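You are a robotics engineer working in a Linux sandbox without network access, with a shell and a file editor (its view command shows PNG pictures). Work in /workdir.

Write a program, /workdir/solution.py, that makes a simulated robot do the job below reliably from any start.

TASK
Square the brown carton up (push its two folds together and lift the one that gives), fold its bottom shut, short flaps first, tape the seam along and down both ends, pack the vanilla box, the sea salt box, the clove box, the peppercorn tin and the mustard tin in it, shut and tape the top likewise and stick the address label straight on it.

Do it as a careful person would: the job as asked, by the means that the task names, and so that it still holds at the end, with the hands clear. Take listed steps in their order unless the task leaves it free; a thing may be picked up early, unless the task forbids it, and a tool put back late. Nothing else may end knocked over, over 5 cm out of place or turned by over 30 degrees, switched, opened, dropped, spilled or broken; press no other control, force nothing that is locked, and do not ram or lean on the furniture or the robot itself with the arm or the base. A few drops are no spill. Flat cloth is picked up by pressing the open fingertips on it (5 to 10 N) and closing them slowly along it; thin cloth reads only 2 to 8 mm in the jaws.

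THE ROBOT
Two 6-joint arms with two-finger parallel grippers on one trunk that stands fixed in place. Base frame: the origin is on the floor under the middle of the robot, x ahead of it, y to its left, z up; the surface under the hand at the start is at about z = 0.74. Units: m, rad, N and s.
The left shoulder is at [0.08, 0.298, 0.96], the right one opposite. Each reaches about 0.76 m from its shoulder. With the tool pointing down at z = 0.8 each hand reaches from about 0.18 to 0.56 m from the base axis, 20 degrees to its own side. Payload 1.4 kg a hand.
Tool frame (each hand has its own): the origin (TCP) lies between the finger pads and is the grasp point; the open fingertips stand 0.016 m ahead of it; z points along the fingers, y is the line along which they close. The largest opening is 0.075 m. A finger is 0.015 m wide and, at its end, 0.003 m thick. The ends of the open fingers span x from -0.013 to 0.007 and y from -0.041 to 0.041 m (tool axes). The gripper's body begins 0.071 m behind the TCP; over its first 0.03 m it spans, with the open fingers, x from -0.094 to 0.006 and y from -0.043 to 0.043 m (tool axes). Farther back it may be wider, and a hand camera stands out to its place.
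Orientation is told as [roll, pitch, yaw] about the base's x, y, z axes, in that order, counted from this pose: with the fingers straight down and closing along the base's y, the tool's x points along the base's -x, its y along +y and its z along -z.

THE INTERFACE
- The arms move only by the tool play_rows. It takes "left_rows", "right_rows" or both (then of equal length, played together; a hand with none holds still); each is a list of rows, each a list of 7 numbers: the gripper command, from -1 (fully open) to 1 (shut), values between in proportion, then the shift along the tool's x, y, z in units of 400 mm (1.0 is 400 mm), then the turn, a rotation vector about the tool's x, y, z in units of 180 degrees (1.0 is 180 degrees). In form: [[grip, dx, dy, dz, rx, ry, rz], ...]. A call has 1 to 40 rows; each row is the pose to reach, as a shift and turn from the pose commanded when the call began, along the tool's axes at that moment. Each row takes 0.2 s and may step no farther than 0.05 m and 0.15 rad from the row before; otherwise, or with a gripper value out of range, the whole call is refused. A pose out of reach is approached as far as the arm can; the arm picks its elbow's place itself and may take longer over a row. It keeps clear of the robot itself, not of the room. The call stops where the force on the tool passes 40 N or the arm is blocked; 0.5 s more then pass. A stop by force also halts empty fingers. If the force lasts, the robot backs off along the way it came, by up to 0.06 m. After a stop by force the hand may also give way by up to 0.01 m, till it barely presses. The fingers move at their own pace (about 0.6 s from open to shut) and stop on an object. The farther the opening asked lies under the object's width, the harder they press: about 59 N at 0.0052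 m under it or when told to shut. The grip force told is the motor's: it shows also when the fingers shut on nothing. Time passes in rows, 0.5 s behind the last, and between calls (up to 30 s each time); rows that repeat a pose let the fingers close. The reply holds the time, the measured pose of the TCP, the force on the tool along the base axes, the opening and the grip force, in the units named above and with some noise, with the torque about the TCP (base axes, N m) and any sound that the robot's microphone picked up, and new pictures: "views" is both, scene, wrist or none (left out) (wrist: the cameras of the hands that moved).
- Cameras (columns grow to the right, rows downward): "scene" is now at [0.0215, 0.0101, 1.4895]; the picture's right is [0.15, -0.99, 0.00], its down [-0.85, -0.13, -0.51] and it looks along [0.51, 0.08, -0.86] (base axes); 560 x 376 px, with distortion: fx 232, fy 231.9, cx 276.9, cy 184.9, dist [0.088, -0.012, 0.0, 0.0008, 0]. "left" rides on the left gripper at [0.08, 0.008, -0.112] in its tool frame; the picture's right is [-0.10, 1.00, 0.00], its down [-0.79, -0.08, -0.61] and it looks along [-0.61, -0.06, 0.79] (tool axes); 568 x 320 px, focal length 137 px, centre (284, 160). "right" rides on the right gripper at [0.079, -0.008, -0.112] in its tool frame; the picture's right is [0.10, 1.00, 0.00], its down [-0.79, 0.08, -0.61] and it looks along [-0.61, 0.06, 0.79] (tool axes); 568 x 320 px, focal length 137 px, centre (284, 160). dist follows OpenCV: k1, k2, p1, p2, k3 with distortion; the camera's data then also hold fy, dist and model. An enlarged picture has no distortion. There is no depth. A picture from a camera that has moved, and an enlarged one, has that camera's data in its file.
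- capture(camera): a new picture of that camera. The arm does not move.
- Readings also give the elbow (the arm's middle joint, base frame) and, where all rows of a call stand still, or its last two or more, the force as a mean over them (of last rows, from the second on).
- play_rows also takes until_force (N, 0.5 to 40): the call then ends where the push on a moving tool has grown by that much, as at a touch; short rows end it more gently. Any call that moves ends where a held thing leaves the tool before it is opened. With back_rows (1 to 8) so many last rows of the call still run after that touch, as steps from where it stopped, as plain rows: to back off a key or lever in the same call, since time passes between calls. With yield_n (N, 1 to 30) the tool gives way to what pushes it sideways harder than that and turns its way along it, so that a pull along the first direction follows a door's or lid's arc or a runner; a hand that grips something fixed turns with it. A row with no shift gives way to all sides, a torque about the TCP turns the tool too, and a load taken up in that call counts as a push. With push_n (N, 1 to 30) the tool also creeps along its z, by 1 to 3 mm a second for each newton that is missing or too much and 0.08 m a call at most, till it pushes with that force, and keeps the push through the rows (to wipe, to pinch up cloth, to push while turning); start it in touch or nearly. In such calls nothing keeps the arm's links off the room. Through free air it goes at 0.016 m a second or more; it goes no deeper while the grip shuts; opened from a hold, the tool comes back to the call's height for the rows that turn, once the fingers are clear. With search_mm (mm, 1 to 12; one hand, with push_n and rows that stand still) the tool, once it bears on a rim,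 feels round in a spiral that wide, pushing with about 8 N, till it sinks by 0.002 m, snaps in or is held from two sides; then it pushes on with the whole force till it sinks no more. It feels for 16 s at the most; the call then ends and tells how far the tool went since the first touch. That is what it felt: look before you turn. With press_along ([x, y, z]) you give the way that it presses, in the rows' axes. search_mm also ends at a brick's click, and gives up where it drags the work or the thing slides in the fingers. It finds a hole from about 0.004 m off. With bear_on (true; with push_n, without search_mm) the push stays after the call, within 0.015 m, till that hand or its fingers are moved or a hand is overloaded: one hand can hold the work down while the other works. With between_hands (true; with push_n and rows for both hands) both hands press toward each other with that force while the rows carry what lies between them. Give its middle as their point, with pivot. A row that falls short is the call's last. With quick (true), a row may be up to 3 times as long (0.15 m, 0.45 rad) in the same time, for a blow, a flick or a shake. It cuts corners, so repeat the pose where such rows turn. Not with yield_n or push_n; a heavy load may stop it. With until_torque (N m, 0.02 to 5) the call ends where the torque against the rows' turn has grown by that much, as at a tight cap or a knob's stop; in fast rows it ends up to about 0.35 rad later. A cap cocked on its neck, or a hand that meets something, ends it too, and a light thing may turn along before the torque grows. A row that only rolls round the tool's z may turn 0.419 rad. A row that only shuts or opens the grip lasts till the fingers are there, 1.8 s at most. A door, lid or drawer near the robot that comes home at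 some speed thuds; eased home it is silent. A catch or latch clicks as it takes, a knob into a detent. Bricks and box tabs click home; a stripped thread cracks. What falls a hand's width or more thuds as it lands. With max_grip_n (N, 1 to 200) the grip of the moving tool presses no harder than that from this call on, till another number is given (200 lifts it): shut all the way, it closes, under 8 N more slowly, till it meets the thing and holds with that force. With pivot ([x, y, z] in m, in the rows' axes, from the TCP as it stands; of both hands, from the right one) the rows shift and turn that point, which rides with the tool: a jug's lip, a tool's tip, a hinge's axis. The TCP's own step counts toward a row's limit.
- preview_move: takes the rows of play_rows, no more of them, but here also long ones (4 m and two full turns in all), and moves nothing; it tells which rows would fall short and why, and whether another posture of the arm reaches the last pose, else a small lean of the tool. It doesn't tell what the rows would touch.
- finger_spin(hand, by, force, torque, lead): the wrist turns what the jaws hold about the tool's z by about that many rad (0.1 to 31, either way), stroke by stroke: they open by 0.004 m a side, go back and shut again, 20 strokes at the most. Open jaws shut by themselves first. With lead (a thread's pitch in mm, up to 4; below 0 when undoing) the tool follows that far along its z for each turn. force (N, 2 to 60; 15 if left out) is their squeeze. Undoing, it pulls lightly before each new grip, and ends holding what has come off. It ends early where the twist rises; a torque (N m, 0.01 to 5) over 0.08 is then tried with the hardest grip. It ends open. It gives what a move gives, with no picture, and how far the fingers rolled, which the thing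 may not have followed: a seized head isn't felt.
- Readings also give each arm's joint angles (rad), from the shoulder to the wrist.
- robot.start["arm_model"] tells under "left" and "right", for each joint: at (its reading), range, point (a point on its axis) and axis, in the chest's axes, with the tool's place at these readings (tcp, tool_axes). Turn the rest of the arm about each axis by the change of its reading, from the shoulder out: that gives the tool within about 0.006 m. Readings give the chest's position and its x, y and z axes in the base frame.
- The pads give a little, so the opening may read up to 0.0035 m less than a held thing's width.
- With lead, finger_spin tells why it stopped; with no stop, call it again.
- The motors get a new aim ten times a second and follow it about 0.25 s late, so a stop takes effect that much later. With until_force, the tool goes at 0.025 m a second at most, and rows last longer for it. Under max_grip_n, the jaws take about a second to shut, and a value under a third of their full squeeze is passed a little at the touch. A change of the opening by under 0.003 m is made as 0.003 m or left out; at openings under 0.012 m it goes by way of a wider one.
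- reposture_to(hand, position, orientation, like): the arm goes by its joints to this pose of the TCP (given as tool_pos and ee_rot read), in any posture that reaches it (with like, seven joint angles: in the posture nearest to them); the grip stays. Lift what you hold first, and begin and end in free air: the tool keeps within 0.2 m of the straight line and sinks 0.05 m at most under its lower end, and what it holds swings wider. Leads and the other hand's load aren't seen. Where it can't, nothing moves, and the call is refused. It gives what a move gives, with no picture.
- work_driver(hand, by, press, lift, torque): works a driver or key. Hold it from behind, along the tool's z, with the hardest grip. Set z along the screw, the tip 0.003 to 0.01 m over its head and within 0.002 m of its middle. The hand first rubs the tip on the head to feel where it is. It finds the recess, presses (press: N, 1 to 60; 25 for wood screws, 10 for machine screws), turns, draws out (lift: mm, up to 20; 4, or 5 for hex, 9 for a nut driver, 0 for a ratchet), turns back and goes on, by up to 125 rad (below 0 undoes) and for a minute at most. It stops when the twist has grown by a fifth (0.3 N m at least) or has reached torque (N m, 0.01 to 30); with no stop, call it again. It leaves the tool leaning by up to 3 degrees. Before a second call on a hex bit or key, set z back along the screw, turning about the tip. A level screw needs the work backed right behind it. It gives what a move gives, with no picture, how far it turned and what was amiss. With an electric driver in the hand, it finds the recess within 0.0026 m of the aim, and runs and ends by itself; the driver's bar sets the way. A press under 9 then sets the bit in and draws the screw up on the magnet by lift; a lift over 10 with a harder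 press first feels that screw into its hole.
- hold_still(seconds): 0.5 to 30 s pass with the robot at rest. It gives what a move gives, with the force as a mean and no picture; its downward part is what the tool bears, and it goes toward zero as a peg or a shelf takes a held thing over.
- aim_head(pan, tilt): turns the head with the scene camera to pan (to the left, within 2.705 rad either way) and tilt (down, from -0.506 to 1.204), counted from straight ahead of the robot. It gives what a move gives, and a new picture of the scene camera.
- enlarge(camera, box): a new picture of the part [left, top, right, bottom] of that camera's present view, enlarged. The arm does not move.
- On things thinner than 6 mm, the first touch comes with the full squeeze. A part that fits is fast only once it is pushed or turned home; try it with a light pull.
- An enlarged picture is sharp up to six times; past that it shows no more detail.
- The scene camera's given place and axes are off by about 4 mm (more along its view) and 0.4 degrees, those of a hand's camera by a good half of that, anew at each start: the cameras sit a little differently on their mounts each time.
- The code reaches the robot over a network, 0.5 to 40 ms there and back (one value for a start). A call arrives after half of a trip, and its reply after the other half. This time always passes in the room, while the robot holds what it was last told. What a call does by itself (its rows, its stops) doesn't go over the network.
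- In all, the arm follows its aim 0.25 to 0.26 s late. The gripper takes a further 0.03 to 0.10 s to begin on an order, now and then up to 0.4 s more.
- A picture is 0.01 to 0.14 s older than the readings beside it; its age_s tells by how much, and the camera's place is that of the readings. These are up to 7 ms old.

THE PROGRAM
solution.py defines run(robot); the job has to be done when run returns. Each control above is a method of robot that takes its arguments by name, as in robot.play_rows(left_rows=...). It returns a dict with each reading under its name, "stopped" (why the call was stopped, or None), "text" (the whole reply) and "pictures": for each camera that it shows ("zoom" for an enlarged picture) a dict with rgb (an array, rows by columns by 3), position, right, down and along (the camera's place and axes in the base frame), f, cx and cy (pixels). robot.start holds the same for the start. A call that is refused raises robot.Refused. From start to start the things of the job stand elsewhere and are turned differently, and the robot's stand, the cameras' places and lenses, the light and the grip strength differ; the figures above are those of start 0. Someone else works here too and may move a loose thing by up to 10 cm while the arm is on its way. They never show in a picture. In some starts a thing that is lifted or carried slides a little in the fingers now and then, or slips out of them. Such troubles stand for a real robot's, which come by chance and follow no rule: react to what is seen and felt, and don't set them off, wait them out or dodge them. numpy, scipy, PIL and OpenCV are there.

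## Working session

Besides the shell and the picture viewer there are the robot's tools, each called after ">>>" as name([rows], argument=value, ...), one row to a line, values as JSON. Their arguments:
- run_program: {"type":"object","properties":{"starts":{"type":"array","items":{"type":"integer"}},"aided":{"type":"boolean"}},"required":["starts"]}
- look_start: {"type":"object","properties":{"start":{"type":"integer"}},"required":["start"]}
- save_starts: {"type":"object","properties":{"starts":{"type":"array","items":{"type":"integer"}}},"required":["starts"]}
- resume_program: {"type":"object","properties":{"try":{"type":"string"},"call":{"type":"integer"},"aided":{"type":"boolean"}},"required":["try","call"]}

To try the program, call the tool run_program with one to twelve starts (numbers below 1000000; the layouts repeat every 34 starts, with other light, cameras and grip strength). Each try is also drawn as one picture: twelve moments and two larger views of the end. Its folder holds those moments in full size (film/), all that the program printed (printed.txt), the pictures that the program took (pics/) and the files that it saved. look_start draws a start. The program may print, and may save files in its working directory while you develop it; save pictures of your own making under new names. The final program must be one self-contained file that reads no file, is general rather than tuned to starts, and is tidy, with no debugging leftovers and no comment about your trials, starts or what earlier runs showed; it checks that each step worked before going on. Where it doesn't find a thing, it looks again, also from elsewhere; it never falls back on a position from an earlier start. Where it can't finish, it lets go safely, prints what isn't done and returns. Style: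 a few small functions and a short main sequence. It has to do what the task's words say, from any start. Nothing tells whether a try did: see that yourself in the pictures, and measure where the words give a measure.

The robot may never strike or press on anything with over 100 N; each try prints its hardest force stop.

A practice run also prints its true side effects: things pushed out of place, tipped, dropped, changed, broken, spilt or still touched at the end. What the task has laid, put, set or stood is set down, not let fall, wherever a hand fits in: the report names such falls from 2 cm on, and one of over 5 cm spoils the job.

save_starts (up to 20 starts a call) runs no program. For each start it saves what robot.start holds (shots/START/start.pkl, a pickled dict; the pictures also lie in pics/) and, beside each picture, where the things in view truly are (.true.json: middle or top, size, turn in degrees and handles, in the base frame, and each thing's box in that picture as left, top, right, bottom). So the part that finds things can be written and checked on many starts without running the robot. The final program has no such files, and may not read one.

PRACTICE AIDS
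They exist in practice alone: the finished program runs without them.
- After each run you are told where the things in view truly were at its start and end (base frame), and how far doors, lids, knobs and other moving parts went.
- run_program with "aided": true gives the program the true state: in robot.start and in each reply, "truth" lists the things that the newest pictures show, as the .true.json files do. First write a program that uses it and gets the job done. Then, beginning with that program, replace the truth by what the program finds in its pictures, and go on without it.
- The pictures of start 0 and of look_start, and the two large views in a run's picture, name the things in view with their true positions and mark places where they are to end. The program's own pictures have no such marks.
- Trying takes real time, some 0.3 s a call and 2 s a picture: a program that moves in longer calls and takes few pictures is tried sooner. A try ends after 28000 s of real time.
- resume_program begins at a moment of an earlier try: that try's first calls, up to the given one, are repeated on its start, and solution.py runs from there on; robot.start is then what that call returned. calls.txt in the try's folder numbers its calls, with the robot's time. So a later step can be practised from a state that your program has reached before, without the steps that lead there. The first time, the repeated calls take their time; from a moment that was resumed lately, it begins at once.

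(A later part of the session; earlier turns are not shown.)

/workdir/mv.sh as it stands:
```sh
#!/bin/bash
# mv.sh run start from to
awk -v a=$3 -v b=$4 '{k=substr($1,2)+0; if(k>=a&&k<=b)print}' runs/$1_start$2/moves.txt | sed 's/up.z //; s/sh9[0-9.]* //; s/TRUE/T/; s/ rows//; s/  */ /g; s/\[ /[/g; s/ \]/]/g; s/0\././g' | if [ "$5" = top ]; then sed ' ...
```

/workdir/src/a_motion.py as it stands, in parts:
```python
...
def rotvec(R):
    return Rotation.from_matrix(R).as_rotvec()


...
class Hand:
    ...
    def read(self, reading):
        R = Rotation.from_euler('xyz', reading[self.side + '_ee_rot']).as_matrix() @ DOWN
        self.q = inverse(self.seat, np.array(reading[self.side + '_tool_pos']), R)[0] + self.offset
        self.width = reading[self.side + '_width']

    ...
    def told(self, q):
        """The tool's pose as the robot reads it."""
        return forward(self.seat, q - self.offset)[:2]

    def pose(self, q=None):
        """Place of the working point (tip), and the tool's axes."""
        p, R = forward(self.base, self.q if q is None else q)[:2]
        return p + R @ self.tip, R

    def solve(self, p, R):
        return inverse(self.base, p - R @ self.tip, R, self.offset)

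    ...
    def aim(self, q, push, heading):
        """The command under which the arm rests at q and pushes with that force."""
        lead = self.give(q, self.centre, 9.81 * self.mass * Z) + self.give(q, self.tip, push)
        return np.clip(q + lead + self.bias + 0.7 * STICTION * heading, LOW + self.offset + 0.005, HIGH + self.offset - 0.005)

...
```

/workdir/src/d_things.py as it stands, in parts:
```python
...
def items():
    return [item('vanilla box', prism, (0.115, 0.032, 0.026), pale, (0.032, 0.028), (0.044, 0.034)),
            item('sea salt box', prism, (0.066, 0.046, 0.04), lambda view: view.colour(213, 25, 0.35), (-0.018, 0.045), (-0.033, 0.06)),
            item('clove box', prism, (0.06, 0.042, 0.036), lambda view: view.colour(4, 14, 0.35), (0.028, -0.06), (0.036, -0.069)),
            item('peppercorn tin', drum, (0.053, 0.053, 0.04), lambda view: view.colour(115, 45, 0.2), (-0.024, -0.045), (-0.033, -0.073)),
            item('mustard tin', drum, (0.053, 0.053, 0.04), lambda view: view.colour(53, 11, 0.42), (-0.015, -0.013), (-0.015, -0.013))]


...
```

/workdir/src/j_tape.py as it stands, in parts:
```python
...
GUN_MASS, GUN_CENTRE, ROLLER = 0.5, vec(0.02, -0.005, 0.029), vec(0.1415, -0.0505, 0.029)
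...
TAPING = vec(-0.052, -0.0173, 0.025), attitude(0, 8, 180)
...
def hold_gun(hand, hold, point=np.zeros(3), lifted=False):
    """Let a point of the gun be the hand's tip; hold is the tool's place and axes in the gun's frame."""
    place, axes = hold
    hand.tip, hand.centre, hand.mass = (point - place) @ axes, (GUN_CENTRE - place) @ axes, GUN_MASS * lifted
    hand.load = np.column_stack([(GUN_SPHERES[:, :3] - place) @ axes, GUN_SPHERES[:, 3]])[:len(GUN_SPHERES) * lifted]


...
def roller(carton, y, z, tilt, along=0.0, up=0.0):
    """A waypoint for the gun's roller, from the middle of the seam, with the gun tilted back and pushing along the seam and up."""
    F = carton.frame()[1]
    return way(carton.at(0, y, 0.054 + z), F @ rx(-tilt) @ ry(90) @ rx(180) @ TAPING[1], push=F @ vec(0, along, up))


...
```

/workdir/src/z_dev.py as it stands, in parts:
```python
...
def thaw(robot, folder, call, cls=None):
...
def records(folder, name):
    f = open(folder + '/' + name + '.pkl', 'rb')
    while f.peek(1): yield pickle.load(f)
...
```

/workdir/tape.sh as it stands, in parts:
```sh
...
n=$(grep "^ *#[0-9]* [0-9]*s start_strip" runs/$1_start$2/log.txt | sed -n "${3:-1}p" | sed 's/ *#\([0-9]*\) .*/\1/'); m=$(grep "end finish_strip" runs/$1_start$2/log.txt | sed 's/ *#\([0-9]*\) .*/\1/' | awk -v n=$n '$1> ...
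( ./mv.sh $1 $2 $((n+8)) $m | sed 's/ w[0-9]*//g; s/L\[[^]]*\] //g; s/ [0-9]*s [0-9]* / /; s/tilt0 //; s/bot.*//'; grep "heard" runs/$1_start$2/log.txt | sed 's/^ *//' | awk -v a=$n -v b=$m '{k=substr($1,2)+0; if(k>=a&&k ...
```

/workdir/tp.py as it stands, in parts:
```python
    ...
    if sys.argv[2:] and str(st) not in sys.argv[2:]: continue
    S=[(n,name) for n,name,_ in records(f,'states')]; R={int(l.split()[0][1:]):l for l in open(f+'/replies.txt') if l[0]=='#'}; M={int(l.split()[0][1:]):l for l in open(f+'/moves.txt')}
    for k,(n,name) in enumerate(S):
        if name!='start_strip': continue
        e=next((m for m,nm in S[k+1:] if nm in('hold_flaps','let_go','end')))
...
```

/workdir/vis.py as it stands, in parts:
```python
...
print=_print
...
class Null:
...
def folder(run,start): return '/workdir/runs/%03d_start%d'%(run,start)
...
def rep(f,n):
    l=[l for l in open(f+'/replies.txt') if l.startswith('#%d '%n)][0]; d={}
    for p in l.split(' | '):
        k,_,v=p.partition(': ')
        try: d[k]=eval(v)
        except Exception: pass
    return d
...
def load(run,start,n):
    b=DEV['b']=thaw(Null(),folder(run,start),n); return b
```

```bash
cd /workdir && cat > t5.py <<'E'
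from vis import *
for st in (87,90,77,73,69):
    f=folder(58,st)
    for n,name,fr in records(f,'states'):
        s=pickle.loads(fr)
        if s['held'].get('right')==('taping',) and name in('let_go','hold_flaps','finish_strip','lay_gun'):
            b=thaw(Null(),f,fr); h=b.right; hold_gun(h,TAPING); o,R=h.pose(); G=R@TAPING[1].T; t=s['truth']['red tape gun']
            print(st,n,name[:7],'red tape gun' in s['fresh'],((t['centre']-o)@G*1e3).round(),t.get('yaw'),t.get('tilt'),[(k,((np.array(v[0]['centre'] if isinstance(v,list) else v)-o)@G*1e3).round()) for k,v in t.items() if k=='handles' and 0])
print(t)
E
python t5.py; grep -n "held thing\|slid" runs/058_start*/log.txt | cut -c1-150 | grep STOP
```

```text
87 204 hold_fl True [-2. -5. 30.] -11.0 91 []
87 207 finish_ True [-3. -5. 29.] -9.0 91 []
87 214 lay_gun True [ 1. -8. 27.] -29.0 91 []
87 465 let_go True [ 8. -5. 28.] 50.0 94 []
87 473 let_go True [ 8. -7. 27.] 46.0 94 []
87 481 hold_fl True [ 8. -1. 29.] -47.0 89 []
87 484 finish_ True [ 8. -3. 28.] -88.0 88 []
87 496 let_go True [ 8. -7. 20.] 21.0 96 []
87 497 lay_gun True [ 8. -7. 20.] 21.0 96 []
87 548 let_go True [ 1. -3. 26.] 5.0 95 []
87 556 hold_fl True [ 6. -3. 26.] -66.0 89 []
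87 559 finish_ True [ 6. -3. 26.] -68.0 89 []
87 571 lay_gun True [ 6. -6. 11.] 56.0 105 []
87 635 let_go True [ 1. -5. 27.] 22.0 93 []
87 643 let_go True [ 2. -6. 27.] 33.0 93 []
87 651 let_go True [ 8. -6. 27.] 46.0 92 []
87 659 let_go True [ 8. -6. 28.] 34.0 92 []
87 660 lay_gun True [ 8. -6. 28.] 34.0 92 []
87 695 let_go True [ -8.  -2. -16.] 50.0 118 []
87 701 let_go True [ -8.  -5. -17.] 73.0 121 []
87 707 let_go True [ -7.  -5. -17.] 74.0 121 []
87 713 let_go True [ -8.  -5. -17.] 73.0 121 []
87 719 let_go True [ -5.  -4. -15.] 73.0 119 []
87 720 lay_gun True [ -5.  -5. -15.] 73.0 119 []
87 754 hold_fl True [-3. -4. 27.] -41.0 90 []
87 757 finish_ True [-3. -5. 28.] -42.0 90 []
87 766 lay_gun True [-2. -9. 25.] -25.0 91 []
90 205 hold_fl True [-3. -1. 22.] 27.0 94 []
90 208 finish_ True [-3. -1. 22.] 28.0 94 []
90 215 lay_gun True [-1. -4. 20.] -7.0 94 []
90 245 hold_fl True [ 4. -1. 27.] 1.0 92 []
90 248 finish_ True [ 4. -1. 27.] 2.0 92 []
90 255 lay_gun True [ 6. -5. 25.] -26.0 90 []
90 501 hold_fl True [ 1. -1. 27.] -10.0 91 []
90 504 finish_ True [ 1. -1. 27.] -10.0 91 []
90 511 lay_gun True [ 2. -4. 25.] -24.0 91 []
77 205 hold_fl True [ 4. -3. 29.] 13.0 92 []
77 208 finish_ True [ 4. -3. 29.] 14.0 92 []
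77 215 lay_gun True [ 6. -8. 28.] -19.0 91 []
77 491 hold_fl True [-0. -2. 28.] 42.0 95 []
77 494 finish_ True [-0. -2. 28.] 44.0 95 []
77 500 lay_gun True [ 1. -7. 27.] -1.0 94 []
73 230 hold_fl True [ 1. -5. 35.] -1.0 92 []
73 233 finish_ True [ 0. -5. 35.] 1.0 92 []
73 240 lay_gun True [ 0. -9. 34.] -25.0 91 []
73 516 hold_fl True [-2. -4. 33.] -5.0 91 []
73 519 finish_ True [-2. -4. 34.] -4.0 91 []
73 526 lay_gun True [-2. -8. 32.] -21.0 92 []
69 235 hold_fl True [ 1.  3. 28.] 2.0 91 []
69 238 finish_ True [ 0.  2. 28.] 5.0 91 []
69 247 lay_gun True [ 3. -1. 27.] -28.0 91 []
69 579 hold_fl True [-2.  4. 25.] 1.0 91 []
69 582 finish_ True [-3.  3. 24.] 2.0 91 []
69 591 lay_gun True [-0. -0. 24.] -26.0 91 []
{'name': 'red tape gun', 'centre': [0.591, -0.074, 1.081], 'size': [0.307, 0.125, 0.058], 'yaw': -26.0, 'tilt': 91, 'foot_top_z': [0.918, 1.244], 'handles': [[0.561, -0.058, 1.17]]}
runs/058_start68/log.txt:209:   #370 960s STOP stopped in row 3 (left hand): the held thing left the tool; the commanded pose is now the measured one
runs/058_start77/log.txt:309:   #523 1290s STOP stopped in row 4 (right hand): the held thing left the tool; the commanded pose is now the measured on
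runs/058_start99/log.txt:13:    #46 112s STOP stopped in row 3 (left hand): the held thing left the tool; the commanded pose is now the measured one
```

```bash
cd /workdir && ./mv.sh 058 69 90 98 | cut -c1-175; grep -B3 -A3 "#97 " runs/058_start69/log.txt | cut -c1-140; echo; ./mv.sh 058 91 195 203 | cut -c1-150; grep -h "^#202\|^#203" runs/058_start91/replies.txt | cut -c1-620; echo; grep -A22 "#36[0-9] .* pack " runs/058_start68/log.txt | cut -c1-130 | grep -v "carton \["
```

```text
#92 226s 10 L[.323 .089 .791] e[-2 -1 3] w30 R[.327 -.308 1.024] e[-1 0 -2] w75 F[3 0 0] F[-1 -1 1] T[.28 .075 .819] y1.7 up+y tilt0 sh178.0 bot 0,0,0,? 
#93 228s 10 L[.322 .089 .79] e[-3 -1 2] w0 R[.307 -.099 .789] e[-3 0 1] w0 F[0 0 0] F[0 0 2] T[.28 .075 .819] y1.7 up+y tilt0 sh178.0 bot 0,0,0,? 
#94 229s 2 L[.324 .09 .785] e[-1 0 -3] w0 R[.308 -.101 .785] e[-2 -2 -3] w0 F[0 0 2] F[-3 -1 1] T[.28 .075 .819] y1.7 up+y tilt0 sh178.0 bot 0,0,0,? 
#95 232s 7 L[.325 .089 .749] e[0 -1 1] w0 R[.311 -.1 .751] e[1 0 3] w0 F[-1 3 14] F[-4 -4 16] T[.28 .075 .819] y1.7 up+y tilt0 sh178.0 bot 0,0,0,? 
#96 233s 3 L[.339 .102 .752] e[-12 -17 4] w0 R[.32 -.088 .748] e[-23 -18 0] w0 F[-6 -1 12] F[-8 -12 25] T[.292 .083 .822] y9.8 up+y tilt2 sh178.0 bot 0,0,0,? 
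#98 234s 1 L[.355 .119 .757] e[0 3 -5] w0 R[.34 -.089 .755] e[3 -5 -4] w0 F[1 0 -5] F[2 2 -2] T[.307 .102 .819] y8.7 up+y tilt0 sh178.0 bot 0,0,0,? 
  #90 222s lay_out
   #91 222s carton [ 0.273  0.072 10.734] sh177.4 high [ 0. -0.  0.  0.] met0.99  TRUE[0.28  0.075 0.819] y10.7 up+y tilt0 sh178.0 bot ?,?,0
   #91 222s slide .
    #97 234s STOP stopped in row 3 (right hand): the force on the tool passed its limit at 40 N (the readings are from after the stop); the 
    #97 234s FAILED slide stopped in row 3 (right hand): the force on the tool passed its limit at 40 N (the readings are from after the sto
    #97 234s end slide TRUE[0.308 0.101 0.821] y8.5 up+y tilt1 sh178.0 bot 0,0,0,? top 0,0,0,?
   #97 234s FAILED lay_out stopped in row 3 (right hand): the force on the tool passed its limit at 40 N (the readings are from after the st
   #97 234s end lay_out TRUE[0.308 0.101 0.821] y8.5 up+y tilt1 sh178.0 bot 0,0,0,? top 0,0,0,?
  #97 234s FAILED square_up stopped in row 3 (right hand): the force on the tool passed its limit at 40 N (the readings are from after the s
  #97 234s end square_up TRUE[0.308 0.101 0.821] y8.5 up+y tilt1 sh178.0 bot 0,0,0,? top 0,0,0,?
 #97 234s Trying again: stopped in row 3 (right hand): the force on the tool passed its limit at 40 N (the readings are from after the stop)
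 #97 234s let_go False
  #100 239s end let_go TRUE[0.307 0.102 0.819] y8.7 up+y tilt0 sh178.0 bot 0,0,?,? top 0,0,?,?
 #100 239s square_up .
  #101 239s carton [0.3   0.098 8.547] sh176.5 high [ 0. -0.  0.  0.] met0.99  TRUE[0.307 0.102 0.819] y8.7 up+y tilt0 sh178.0 bot 0,0,?,? t

#195 532s 5 L[.433 .041 .918] e[-5 3 -4] w49 R[.456 -.546 .743] e[0 -2 3] w22 F[-1 0 13] F[0 0 2] T[.495 .012 .866] y62.4 tilt0 bot 90,93,90,94 
#196 535s 9 L[.433 .041 .918] e[-5 3 -4] w49 R[.456 -.544 .859] e[0 0 -1] w22 F[-2 0 14] F[4 -4 -6] T[.495 .012 .866] y62.4 tilt0 bot 90,93,90,94 
#198 543s 34 L[.433 .041 .918] e[-5 3 -4] w49 R[.613 -.049 .992] e[3 3 13] w22 F[-1 1 13] F[0 0 -4] T[.495 .012 .866] y62.4 tilt0 bot 90,93,90,94 
#199 544s 5 L[.433 .041 .918] e[-5 3 -4] w49 R[.618 -.057 .953] e[3 -2 3] w22 F[0 0 13] F[-5 -2 -6] T[.495 .012 .866] y62.4 tilt0 bot 90,93,90,94 
#200 545s 2 L[.433 .041 .918] e[-5 3 -4] w49 R[.618 -.052 .956] e[3 2 6] w22 F[-1 0 13] F[7 2 1] T[.495 .012 .866] y62.4 tilt0 bot 90,93,90,94 
#201 549s 13 L[.433 .041 .918] e[-5 3 -4] w50 R[.606 -.046 .873] e[8 -1 2] w22 F[-1 1 14] F[10 1 -2] T[.495 .012 .866] y62.4 tilt0 bot 90,93,90,94 
#202 play_rows clock: 552.7 | left_tool_pos: [0.4351, 0.0399, 0.9447] | left_ee_rot: [-0.021, -0.674, -0.471] | left_wrist_force: [-1.2, 1.5, 3.8] | left_torque: [-0.06, 0.01, 0.01] | left_width: 0.0499 | left_finger_force: 0.4 | left_joint angles: [0.621, 0.288, 0.0, 1.735, 0.449, 1.646, 0.119] | left_elbow: [0.1368, 0.2451, 1.2129] | right_tool_pos: [0.6199, -0.0526, 1.1061] | right_ee_rot: [-0.717, -1.4, 1.736] | right_wrist_force: [0.4, -0.5, -3.5] | right_torque: [-0.12, -0.4, -0.03] | right_width: 0.0218 | right_finger_force: 53.8 | right_joint angles: [0.239, 0.559, 0.0, 1.251, -0.061, 0.805, -0.237] | rig
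#203 play_rows clock: 554.3 | left_tool_pos: [0.4374, 0.0389, 0.9476] | left_ee_rot: [-0.023, -0.69, -0.468] | left_wrist_force: [-0.8, 1.1, 2.8] | left_torque: [-0.01, -0.04, -0.04] | left_width: 0.0499 | left_finger_force: 0.6 | left_joint angles: [0.621, 0.283, 0.0, 1.737, 0.435, 1.646, 0.119] | left_elbow: [0.136, 0.2451, 1.2131] | right_tool_pos: [0.6214, -0.0551, 1.1016] | right_ee_rot: [-0.618, -1.398, 1.611] | right_wrist_force: [1.9, -1.9, -1.8] | right_torque: [-0.12, -0.37, -0.07] | right_width: 0.0218 | right_finger_force: 54.0 | right_joint angles: [0.239, 0.557, 0.0, 1.262, -0.056, 0.833, -0.23] | r

  #362 934s end pack TRUE[0.411 0.029 0.792] y-1.2 up+z tilt0 sh90.4 bot ?,?,?,90 top -0,-28,0,-29
 #362 934s pack mustard tin
  #364 936s pick mustard tin/left .
   #367 952s sight True must(-6,-1,0) met0.77
   #370 960s STOP stopped in row 3 (left hand): the held thing left the tool; the commanded pose is now the measured one
   #370 960s FAILED pick stopped in row 3 (left hand): the held thing left the tool; the commanded pose is now the measured one
   #370 960s end pick TRUE[0.411 0.029 0.792] y-1.2 up+z tilt0 sh90.4 bot ?,90,?,? top ?,-28,0,-29
  #370 960s FAILED pack stopped in row 3 (left hand): the held thing left the tool; the commanded pose is now the measured one
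  #370 960s end pack TRUE[0.411 0.029 0.792] y-1.2 up+z tilt0 sh90.4 bot ?,90,?,? top ?,-28,0,-29
 #370 960s Trying again: stopped in row 3 (left hand): the held thing left the tool; the commanded pose is now the measured one
 #370 960s let_go False
  #373 966s end let_go TRUE[0.411 0.029 0.792] y-1.2 up+z tilt0 sh90.4 bot ?,?,?,? top -0,-28,0,-29
 #376 970s seek must(-3,-3,0)
 #376 970s pack mustard tin
  #379 974s pick mustard tin/left .
   #382 991s sight True must(-5,-1,0) met0.85
   #385 997s end pick TRUE[0.411 0.029 0.792] y-1.2 up+z tilt0 sh90.4 bot ?,90,?,? top ?,-28,0,-29
  #389 1008s in_fingers True moved [ 0.184 -0.851 -0.919] true [1.038 0.383 0.513]
  #391 1013s lay mustard tin/left . 0.061 .
   #393 1018s end lay TRUE[0.411 0.029 0.792] y-1.2 up+z tilt0 sh90.4 bot ?,?,90,? top -0,-28,0,-29
  #393 1018s end pack TRUE[0.411 0.029 0.792] y-1.2 up+z tilt0 sh90.4 bot ?,?,90,? top -0,-28,0,-29
 #393 1018s end pack_goods TRUE[0.411 0.029 0.792] y-1.2 up+z tilt0 sh90.4 bot ?,?,90,? top -0,-28,0,-29
```

```bash
cd /workdir && n=$(grep "s fold_together" runs/058_start81/log.txt | head -1 | sed 's/ *#\([0-9]*\) .*/\1/'); ./mv.sh 058 81 $((n+3)) 172 | sed 's/ w[0-9]*//g; s/[LR]\[[^]]*\] //g; s/ [0-9]*s [0-9]* / /; s/tilt0 //' | cut -c1-130; sed -n '/^def lay_out/,/^def roll_over/p' src/h_carton.py
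```

```text
#155 e[2 0 -2] e[2 1 1] F[3 0 1] F[1 -1 -1] T[.496 .005 .866] y63.0 bot 0,93,2,92 
#156 e[5 4 -9] e[1 2 4] F[10 3 2] F[-4 -4 -1] T[.498 .006 .867] y62.2 bot 6,93,5,92 
#157 e[3 1 -5] e[-1 -1 2] F[11 4 0] F[-6 -5 0] T[.496 .003 .869] y62.1 tilt2 bot 16,93,10,92 
#158 e[0 -4 2] e[-2 -1 -3] F[7 4 0] F[-2 -5 2] T[.492 -.004 .872] y61.8 tilt4 bot 34,93,12,92 
#159 e[3 1 3] e[-2 -2 -6] F[1 6 -1] F[0 -4 3] T[.491 -.007 .872] y61.8 tilt4 bot 43,93,14,92 
#160 e[7 7 2] e[-2 -3 -3] F[3 6 2] F[-2 -6 4] T[.491 -.006 .869] y61.8 tilt2 bot 46,93,21,92 
#161 e[6 6 1] e[-2 -3 -4] F[8 6 4] F[-3 -5 3] T[.49 -.009 .866] y61.6 tilt1 bot 53,93,30,92 
#162 e[0 0 2] e[1 -1 -1] F[10 6 4] F[-1 -4 4] T[.488 -.014 .866] y61.2 bot 62,93,46,92 
#163 e[-3 -2 4] e[2 0 1] F[6 4 4] F[-4 -5 3] T[.487 -.017 .866] y6.0 bot 69,93,56,92 
#164 e[-4 -4 7] e[2 2 2] F[2 4 7] F[-5 -4 2] T[.486 -.018 .866] y6.0 bot 72,93,65,92 
#165 e[0 -4 13] e[2 1 9] F[2 3 9] F[-1 -4 8] T[.486 -.018 .866] y6.0 bot 73,93,67,92 
#166 e[7 3 16] e[2 2 14] F[1 4 12] F[-6 -4 10] T[.487 -.017 .866] y6.2 bot 74,93,68,92 
#167 e[23 7 12] e[3 2 13] F[-3 2 9] F[-4 -2 12] T[.487 -.016 .866] y6.0 bot 75,93,68,92 
#168 e[23 7 12] e[3 2 13] F[-1 4 9] F[-5 -2 11] T[.487 -.016 .866] y6.1 bot 75,93,68,92 
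#169 e[4 5 -6] e[3 0 0] F[-9 0 -3] F[-1 2 -2] T[.474 -.027 .866] y59.9 sh88.5 bot 41,93,37,92 
#170 e[3 2 2] e[3 0 1] F[1 0 0] F[-1 1 -1] T[.474 -.027 .866] y59.9 sh88.5 bot 41,93,37,92 
#171 e[3 2 2] e[2 0 6] F[0 0 1] F[1 0 1] T[.474 -.027 .866] y59.9 sh88.5 bot 41,93,37,92 
def lay_out(bench):
    """Bring the flat carton to where both hands get at its folds."""
    for _ in range(8):
        carton = bench.see_carton(0.5, 0.01)
        path = plan_slide(bench)
        if np.linalg.norm((path[-1] - carton.place) * vec(1, 1, 0.002)) < 0.03 and rate_squaring(bench, carton.place[None])[0] > 0:
            return
        within = (np.abs(path - carton.place) < vec(0.15, 0.15, 36)).all(1)
        path = path[:max(2, within.cumprod().sum())]
        slide(bench, path[np.unique(np.linspace(0, len(path) - 1, 5).round().astype(int))])
        carton.place = path[-1]
    raise Failed('the flat carton does not slide into place')


def on_table(carton, point):
    return carton.at(*point - (BOARD + WIDTH / 2) * Z)


def meet_folds(bench, start):
    """Set a fingertip behind the left fold and push the carton against it with another. Gives how far that one lies off its fold."""
    (left, right), carton = bench.hands, bench.carton
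    F = carton.frame()[1]
    outside = {left: on_table(carton, vec(0.004, LENGTH / 2 + 0.008, 0.002)), right: on_table(carton, fold(start) + vec(0.004, -0.012, 0))}
    for hand in outside:
        hand.tip = AT_FOLD[hand.side][0]
    bench.approach({hand: way(outside[hand] + 0.025 * Z, F @ AT_FOLD[hand.side][1], opening=AT_FOLD[hand.side][2]) for hand in outside})
    bench.move({hand: way(outside[hand], push=-1.5 * Z * (hand is left or start < 8)) for hand in outside}, 0.05)
    raised = (right.pose()[0] - outside[right])[2] + 0.001
    carton.place = carton.place + F @ vec(0, (left.pose()[0] - outside[left]) @ F @ Y + 0.011, 0)
    end = on_table(carton, fold(start)) + raised * Z
    bench.move({right: [way(outside[right] + raised * Z, push=np.zeros(3)), way(end), way(push=F @ (4 * Y))]}, 0.03)
    bench.move({left: way(push=F @ vec(0, -6, -2)), right: way(push=F @ (6 * Y))})
    return raised * Z + F @ Y * ((right.pose()[0] - end) @ F @ Y)


def open_tube(bench, start, force):
    """Push the folds together and lift the right one till the carton is square."""
    (left, right), carton = bench.hands, bench.carton
    offset, F = meet_folds(bench, start), carton.frame()[1]
    apart = lambda: np.linalg.norm(left.pose()[0] - right.pose()[0])
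    chord = lambda angle: np.linalg.norm(fold(angle) - vec(0, LENGTH / 2, 0.002))

    def bend(angles, force):
        pushes = [F @ rx(-angle) @ vec(0, np.interp(angle, [20, 40, 60], [force, min(force, 7), 3.5]), 1.5) for angle in angles]
        bench.move({right: [way(on_table(carton, fold(angle)) + offset, push=push) for angle, push in zip(angles, pushes)],
                    left: [way(push=-push * vec(1, 1, 0) - 2 * Z) for push in pushes]}, 0.05)

    slack = apart() - chord(start)
    if start < 40:
        bend([start + 3, *np.arange(start + 3, 44, 3), 44], force)
        if abs(apart() - chord(44) - slack) > 0.013:
            bend([30, 20, 10, 3], 3)
            raise Failed('the folds did not give')
    bend(np.arange(np.clip(start, 44, 86) + 4, 93, 4), force)


def square_up(bench, forces):
    """Open the carton and bend it well past square, so that it springs back to square."""
    (left, right), carton = bench.hands, bench.carton
    if bench.see_carton(25, 0.01 if carton.shear > 170 else 3).shear > 170:
        carton.shear = 178.0
        lay_out(bench)
    open_tube(bench, 180 - carton.shear, next(forces))
    F, carton.shear = carton.frame()[1], 88.0
    bench.move({left: [way(push=np.zeros(3)), way(on_table(carton, OFF_FOLD))]})
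    bench.park(left)
    press = lambda angle, force: way(on_table(carton, fold(angle)), push=force * F @ vec(0, 0.2 - np.cos(angle * DEG), -np.sin(angle * DEG)))
    bench.move({right: [press(angle, 4) for angle in range(96, 137, 4)]})
    bench.wait(30)
    bench.move({right: [press(angle, 1) for angle in range(130, 105, -4)]})
    bench.move({right: [way(on_table(carton, fold(100) + 0.012 * Z), push=np.zeros(3)), way(on_table(carton, fold(90) + vec(0, -0.07, 0.04)))]}, 0.05)
    if abs(bench.see_carton(25).shear - 90) > 8:
        raise Failed('the carton does not stay square')


def lifting_route(bench, hand, middles, frames):
    """Waypoints on which two fingertips go to an end wall, go along with the carton and leave it.
    Their pads grip only while the fingers stand within 40 degrees of square to the wall."""
    hand.tip, t = vec(0.005, 0, 0.016), np.clip(np.linspace(-1 / 3, 4 / 3, 11), 0, 1)
    near, up = (0.035, 0.018) if bench.carton.standing else (0.022, 0.038)
    away = np.outer([1] + [0] * 9 + [1], (0, 0.02 * hand.sign, 0.012))
    places = middles + frames @ vec(-near, 0.1085 * hand.sign, up) + away
    g = grid((15, 30, *range(40, 81, 5)), (26, 32, 38), (26, 32, 38, 48, 58)[:3 + 2 * bench.carton.braced()], (0, 8))
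    axes = frames @ ry(-g[:, :1] - g[:, 3:] * (t - 0.5)) @ attitude(-90 * hand.sign, 90 - g[:, 1:2] - t ** 3 * (g[:, 2:3] - g[:, 1:2]), 180)
    score = rate(hand, np.broadcast_to(places, axes.shape[:-1]), axes, 0.05, bench.boxes(bench.carton)) - (((g - (55, 32, 32, 0)) / (50, 40, 16, 10)) ** 2).sum(1)
    return [way(p, R, push=-9 * hand.sign * frame @ Y) for p, R, frame in zip(places, axes[score.argmax()], frames)]


def lift_to_site(bench, after, angle):
    """Take the carton between both hands by its ends, turn its near side up by an angle and set it down as it is to be after."""
    carton, t = bench.carton, np.linspace(0, 1, 7)
    (start, F), end = carton.frame(), after.frame()[0]
    frames = np.array([F] * 2 + list(rz((1 - t) * carton.place[2]) @ ry(angle * t)) + [ry(angle)] * 2)
    lowest = ((np.vstack(carton.solids()).reshape(-1, 3) - start) @ F @ frames[2:-2, 2].T).min(0)
    middles = np.array([start] * 2 + [vec(*(start + k * (end - start))[:2], TABLE + 0.02 - z) for k, z in zip(t, lowest)] + [end] * 2)
    routes = {hand: lifting_route(bench, hand, middles, frames) for hand in bench.hands}
    bench.approach({hand: dict(route[0], opening=0.05) for hand, route in routes.items()})
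    bench.move({hand: [way(route[1]['p']), dict(route[1], rows=3)] for hand, route in routes.items()}, 0.05)
    if abs(np.linalg.norm(bench.left.pose()[0] - bench.right.pose()[0]) - 0.217) > 0.018:
        raise Failed('the hands did not get the carton between them')
    bench.move({hand: route[2:-2] for hand, route in routes.items()}, 0.1)
    before = carton.but(place=after.place)
    vars(carton).update(vars(after))
    bench.move({hand: [route[-2], way(push=route[-2]['push'] - Z, rows=2), way(push=np.zeros(3)), way(route[-1]['p'])] for hand, route in routes.items()}, 0.05)
    try:
        bench.see_carton()
    except Failed:
        vars(carton).update(vars(before))
        raise


def roll_over(bench, standing):
```

```bash
cd /workdir && sed -n '200,204p' runs/058_start91/calls.txt | cut -c1-300; grep -h "^#202\|^#203" runs/058_start91/replies.txt | grep -o "stopped in.*" | cut -c1-300; grep -h "blocked" runs/05[5-8]_start*/log.txt | grep STOP | cut -c1-130; sed -n '/^def slide/,/^def lay_out/p;/^def drag/,/^def /p' src/h_carton.py; grep -n "^def " src/h_carton.py
```

```text
200 545.4 s play_rows
201 548.6 s play_rows
202 552.7 s play_rows
203 554.3 s play_rows
204 555.5 s play_rows
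stopped in row 15 (right hand): the arm was blocked; the commanded pose is now the measured one
stopped in row 3 (right hand): the arm was blocked; the commanded pose is now the measured one
   #421 1058s STOP stopped in row 1 (right hand): the arm was blocked (hand on something outside); the commanded pose is now the m
  #204 550s STOP stopped in row 27 (right hand): the arm was blocked; the commanded pose is now the measured one
  #284 728s STOP stopped in row 1 (left hand): the arm was blocked (arm near the other arm); the commanded pose is now the measure
    #424 1085s STOP stopped in row 2 (right hand): the arm was blocked (hand on something outside); the commanded pose is now the 
    #536 1312s STOP stopped in row 1 (right hand): the arm was blocked (hand on something outside); the commanded pose is now the 
  #206 572s STOP stopped in row 27 (right hand): the arm was blocked; the commanded pose is now the measured one
    #397 1038s STOP stopped in row 2 (right hand): the arm was blocked (hand on something outside); the commanded pose is now the 
    #447 1112s STOP stopped in row 1 (right hand): the arm was blocked (hand on something outside); the commanded pose is now the 
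    #442 1133s STOP stopped in row 1 (right hand): the arm was blocked (hand on something outside); the commanded pose is now the 
 #666 1551s STOP stopped in row 1 (left hand): the arm was blocked (arm near the other arm); the commanded pose is now the measure
   #202 553s STOP stopped in row 15 (right hand): the arm was blocked; the commanded pose is now the measured one
   #203 554s STOP stopped in row 3 (right hand): the arm was blocked; the commanded pose is now the measured one
def slide_path(start, via, goal):
    """Places of the flat carton on the way from start by via to goal; its middle moves in straight lines."""
    middle = lambda place, sign: place + sign * apply(rz(place[..., 2]), WIDTH / 2 * Y)
    t = np.linspace(0, 1, 7)[:, None]
    a, b, c = (middle(place, -1)[..., None, :] for place in np.broadcast_arrays(start, via, goal))
    return middle(np.concatenate([a + t * (b - a), b + t[1:] * (c - b)], -2), 1)


def plan_slide(bench):
    """The way of the flat carton to a place where it can be squared, as a list of places."""
    start = bench.carton.place
    places = np.vstack([start, grid(np.arange(0.36, 0.51, 0.02), np.arange(-0.04, 0.25, 0.02), range(-30, 31, 10))])
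    effort = np.linalg.norm((places - start) * vec(1, 1, 0.002), axis=1) + np.linalg.norm((places - bench.site) * vec(1, 1, 0.003), axis=1)
    goal = places[(np.minimum(rate_squaring(bench, places), 1.2) - 3 * effort + 0.3 * (places == start).all(1)).argmax()]
    detours = grid(np.arange(-0.09, 0.1, 0.03), np.arange(-0.09, 0.1, 0.03), vec(-0.4, 0, 0.4) * (goal - start)[2])
    paths = slide_path(start, slide_path(start, start, goal)[9] + detours, goal)
    room = np.minimum(flat_room(bench, paths), np.minimum(0.012, flat_room(bench, start) + np.linspace(0, 0.04, 13)))
    support = bench.inside(paths - apply(rz(paths[..., 2]), WIDTH / 2 * Y)).min(1)
    return paths[(room.sum(1) + np.minimum(support - 0.07, 0) - 0.05 * np.linalg.norm(detours * vec(1, 1, 0.001), axis=1)).argmax()]


def squaring_zone(bench):
    """Where the flat carton and the hands will pass, as boxes."""
    path = plan_slide(bench)
    flat = lambda place, y, size: block(vec(*place[:2], TABLE) + rz(place[2]) @ (y * Y), rz(place[2]), size)
    return [flat(place, -0.075, (0.27, 0.38, 0.1)) for place in path[1:]] + [flat(path[-1], 0.06, (0.28, 0.24, 0.1)), site_zone(bench)]


def slide(bench, path):
    """Slide the flat carton along some places with a fingertip of each hand."""
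    middles = path * vec(1, 1, 0) - apply(rz(path[:, 2]), WIDTH / 2 * Y) + (TABLE + 0.008) * Z
    turns, back = rz(path[:, 2] - path[:, 2].mean()), np.clip(0.43 - middles[:, 0].mean(), -0.03, 0.03)
    routes = {}
    for hand in bench.hands:
        hand.tip = FINGERTIP
        points = [way(p, attitude(-45 * hand.sign, 30), push=-6 * Z) for p in middles + turns @ vec(back, 0.095 * hand.sign, 0)]
        routes[hand] = suited(hand, points, SHUT, bench.boxes(bench.carton)[1:] + [beyond(hand, middles[:, 1].mean())], range(-75, 76, 15), range(-24, 9, 8))
    bench.approach({hand: way(route[0]['p'] + 0.04 * Z, route[0]['R'], opening=SHUT) for hand, route in routes.items()})
    bench.move({hand: [way(route[0]['p']), dict(route[0], rows=3)] for hand, route in routes.items()}, 0.06)
    bench.track({hand: route[1:] + route[-1:] for hand, route in routes.items()}, 6.0, np.diag([1.0, 1, 0]))
    bench.move({hand: [way(hand.pose()[0], push=np.zeros(3)), way(hand.pose()[0] + 0.06 * Z)] for hand in routes}, 0.08)


def lay_out(bench):
11:def fixtures(bench):
16:def choose_site(bench):
24:def site_zone(bench):
28:def fold(angle):
33:def flat_room(bench, places):
39:def rate_squaring(bench, places):
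51:def slide_path(start, via, goal):
59:def plan_slide(bench):
72:def squaring_zone(bench):
79:def slide(bench, path):
94:def lay_out(bench):
108:def on_table(carton, point):
112:def meet_folds(bench, start):
129:def open_tube(bench, start, force):
150:def square_up(bench, forces):
169:def lifting_route(bench, hand, middles, frames):
182:def lift_to_site(bench, after, angle):
205:def roll_over(bench, standing):
215:def spin(bench, goal, sides):
238:def steer(bench, goal):
```

```bash
cd /workdir && cat > t5.py <<'E'
import sys,re,glob
from vis import *
for f in sorted(glob.glob('/workdir/runs/058_start*')):
    st=int(f.split('start')[-1])
    S=[(n,name) for n,name,_ in records(f,'states')]; R={int(l.split()[0][1:]):l for l in open(f+'/replies.txt') if l[0]=='#'}; M={int(l.split()[0][1:]):l for l in open(f+'/moves.txt')}
    for k,(n,name) in list(enumerate(S)):
        if name!='start_strip' or st==87: continue
        e=next((m for m,nm in S[k+1:] if nm in('hold_flaps','let_go','end')))
        m=next((m for m in range(n+1,e+1) if 'rip' in R[m] or 'blocked' in R[m]),None)
        b=load(58,st,e); c=b.carton; h=b.right; hold_gun(h,TAPING,ROLLER,True); w=roller(c,-0.1205,-0.006,3,8.5); q=h.solve(w['p'],w['R'])[0]
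        cmd=h.aim(q,w['push'],np.sign(q-h.solve(w['p']-.01*Z,w['R'])[0])); h.read(rep(f,m))
        out=[]
        for qq in (q,h.q):
            (p0,R0),(p1,R1)=h.told(cmd),h.told(qq); out.append('%.0fmm %.3frad'%(np.linalg.norm(p1-p0)*1e3,np.linalg.norm(rotvec(R1@R0.T))))
        print(st,m,c.place,out,(cmd-h.q))
E
python t5.py
```

```text
68 205 [ 0.49   0.004 61.449] ['72mm 0.311rad', '70mm 0.282rad'] [ 0.048 -0.046 -0.015  0.086 -0.156  0.179]
68 491 [ 0.49  -0.001 62.242] ['68mm 0.328rad', '66mm 0.301rad'] [ 0.044 -0.042 -0.01   0.106 -0.165  0.178]
69 233 [ 0.477 -0.015 59.116] ['69mm 0.331rad', '71mm 0.289rad'] [ 0.041 -0.055 -0.002  0.06  -0.172  0.198]
69 577 [ 0.484 -0.014 60.911] ['67mm 0.340rad', '64mm 0.306rad'] [ 0.04  -0.039 -0.007  0.074 -0.167  0.206]
71 222 [ 0.487  0.004 59.676] ['72mm 0.324rad', '72mm 0.296rad'] [ 0.047 -0.044 -0.018  0.089 -0.174  0.183]
71 538 [ 0.499  0.014 59.709] ['70mm 0.325rad', '67mm 0.290rad'] [ 0.044 -0.049 -0.002  0.083 -0.16   0.186]
72 192 [ 0.495 -0.007 59.338] ['69mm 0.331rad', '67mm 0.295rad'] [ 0.045 -0.031 -0.01   0.08  -0.169  0.178]
72 442 [ 0.496 -0.007 59.248] ['69mm 0.325rad', '66mm 0.292rad'] [ 0.044 -0.043 -0.012  0.101 -0.162  0.174]
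73 228 [ 0.475 -0.011 57.538] ['68mm 0.313rad', '70mm 0.284rad'] [ 0.046 -0.047 -0.015  0.078 -0.168  0.182]
73 514 [ 0.477 -0.007 58.652] ['67mm 0.321rad', '63mm 0.293rad'] [ 0.044 -0.038 -0.004  0.078 -0.161  0.185]
77 203 [ 0.49   0.013 64.631] ['68mm 0.343rad', '66mm 0.308rad'] [ 0.046 -0.022 -0.015  0.098 -0.168  0.174]
77 489 [ 0.487  0.013 65.181] ['71mm 0.348rad', '68mm 0.313rad'] [ 0.045 -0.047 -0.002  0.114 -0.167  0.18 ]
81 234 [ 0.486 -0.    61.949] ['70mm 0.337rad', '67mm 0.298rad'] [ 0.045 -0.042  0.003  0.092 -0.159  0.179]
81 596 [ 0.499 -0.002 60.373] ['70mm 0.328rad', '70mm 0.287rad'] [ 0.046 -0.06   0.014  0.078 -0.164  0.176]
90 203 [ 0.454  0.003 63.326] ['72mm 0.322rad', '73mm 0.295rad'] [ 0.049 -0.049 -0.011  0.083 -0.176  0.181]
90 243 [ 0.455  0.005 62.655] ['70mm 0.328rad', '71mm 0.298rad'] [ 0.047 -0.047 -0.014  0.092 -0.174  0.183]
90 499 [ 0.464  0.009 62.246] ['68mm 0.318rad', '65mm 0.293rad'] [ 0.044 -0.043 -0.002  0.09  -0.163  0.177]
91 202 [ 0.491  0.011 62.455] ['73mm 0.326rad', '92mm 0.362rad'] [ 0.051 -0.061 -0.018  0.063 -0.237  0.239]
97 181 [ 0.489 -0.005 56.57 ] ['72mm 0.326rad', '72mm 0.288rad'] [ 0.051 -0.041  0.003  0.059 -0.168  0.182]
97 511 [ 0.494 -0.008 57.121] ['72mm 0.312rad', '67mm 0.286rad'] [ 0.048 -0.042 -0.013  0.09  -0.157  0.181]
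```

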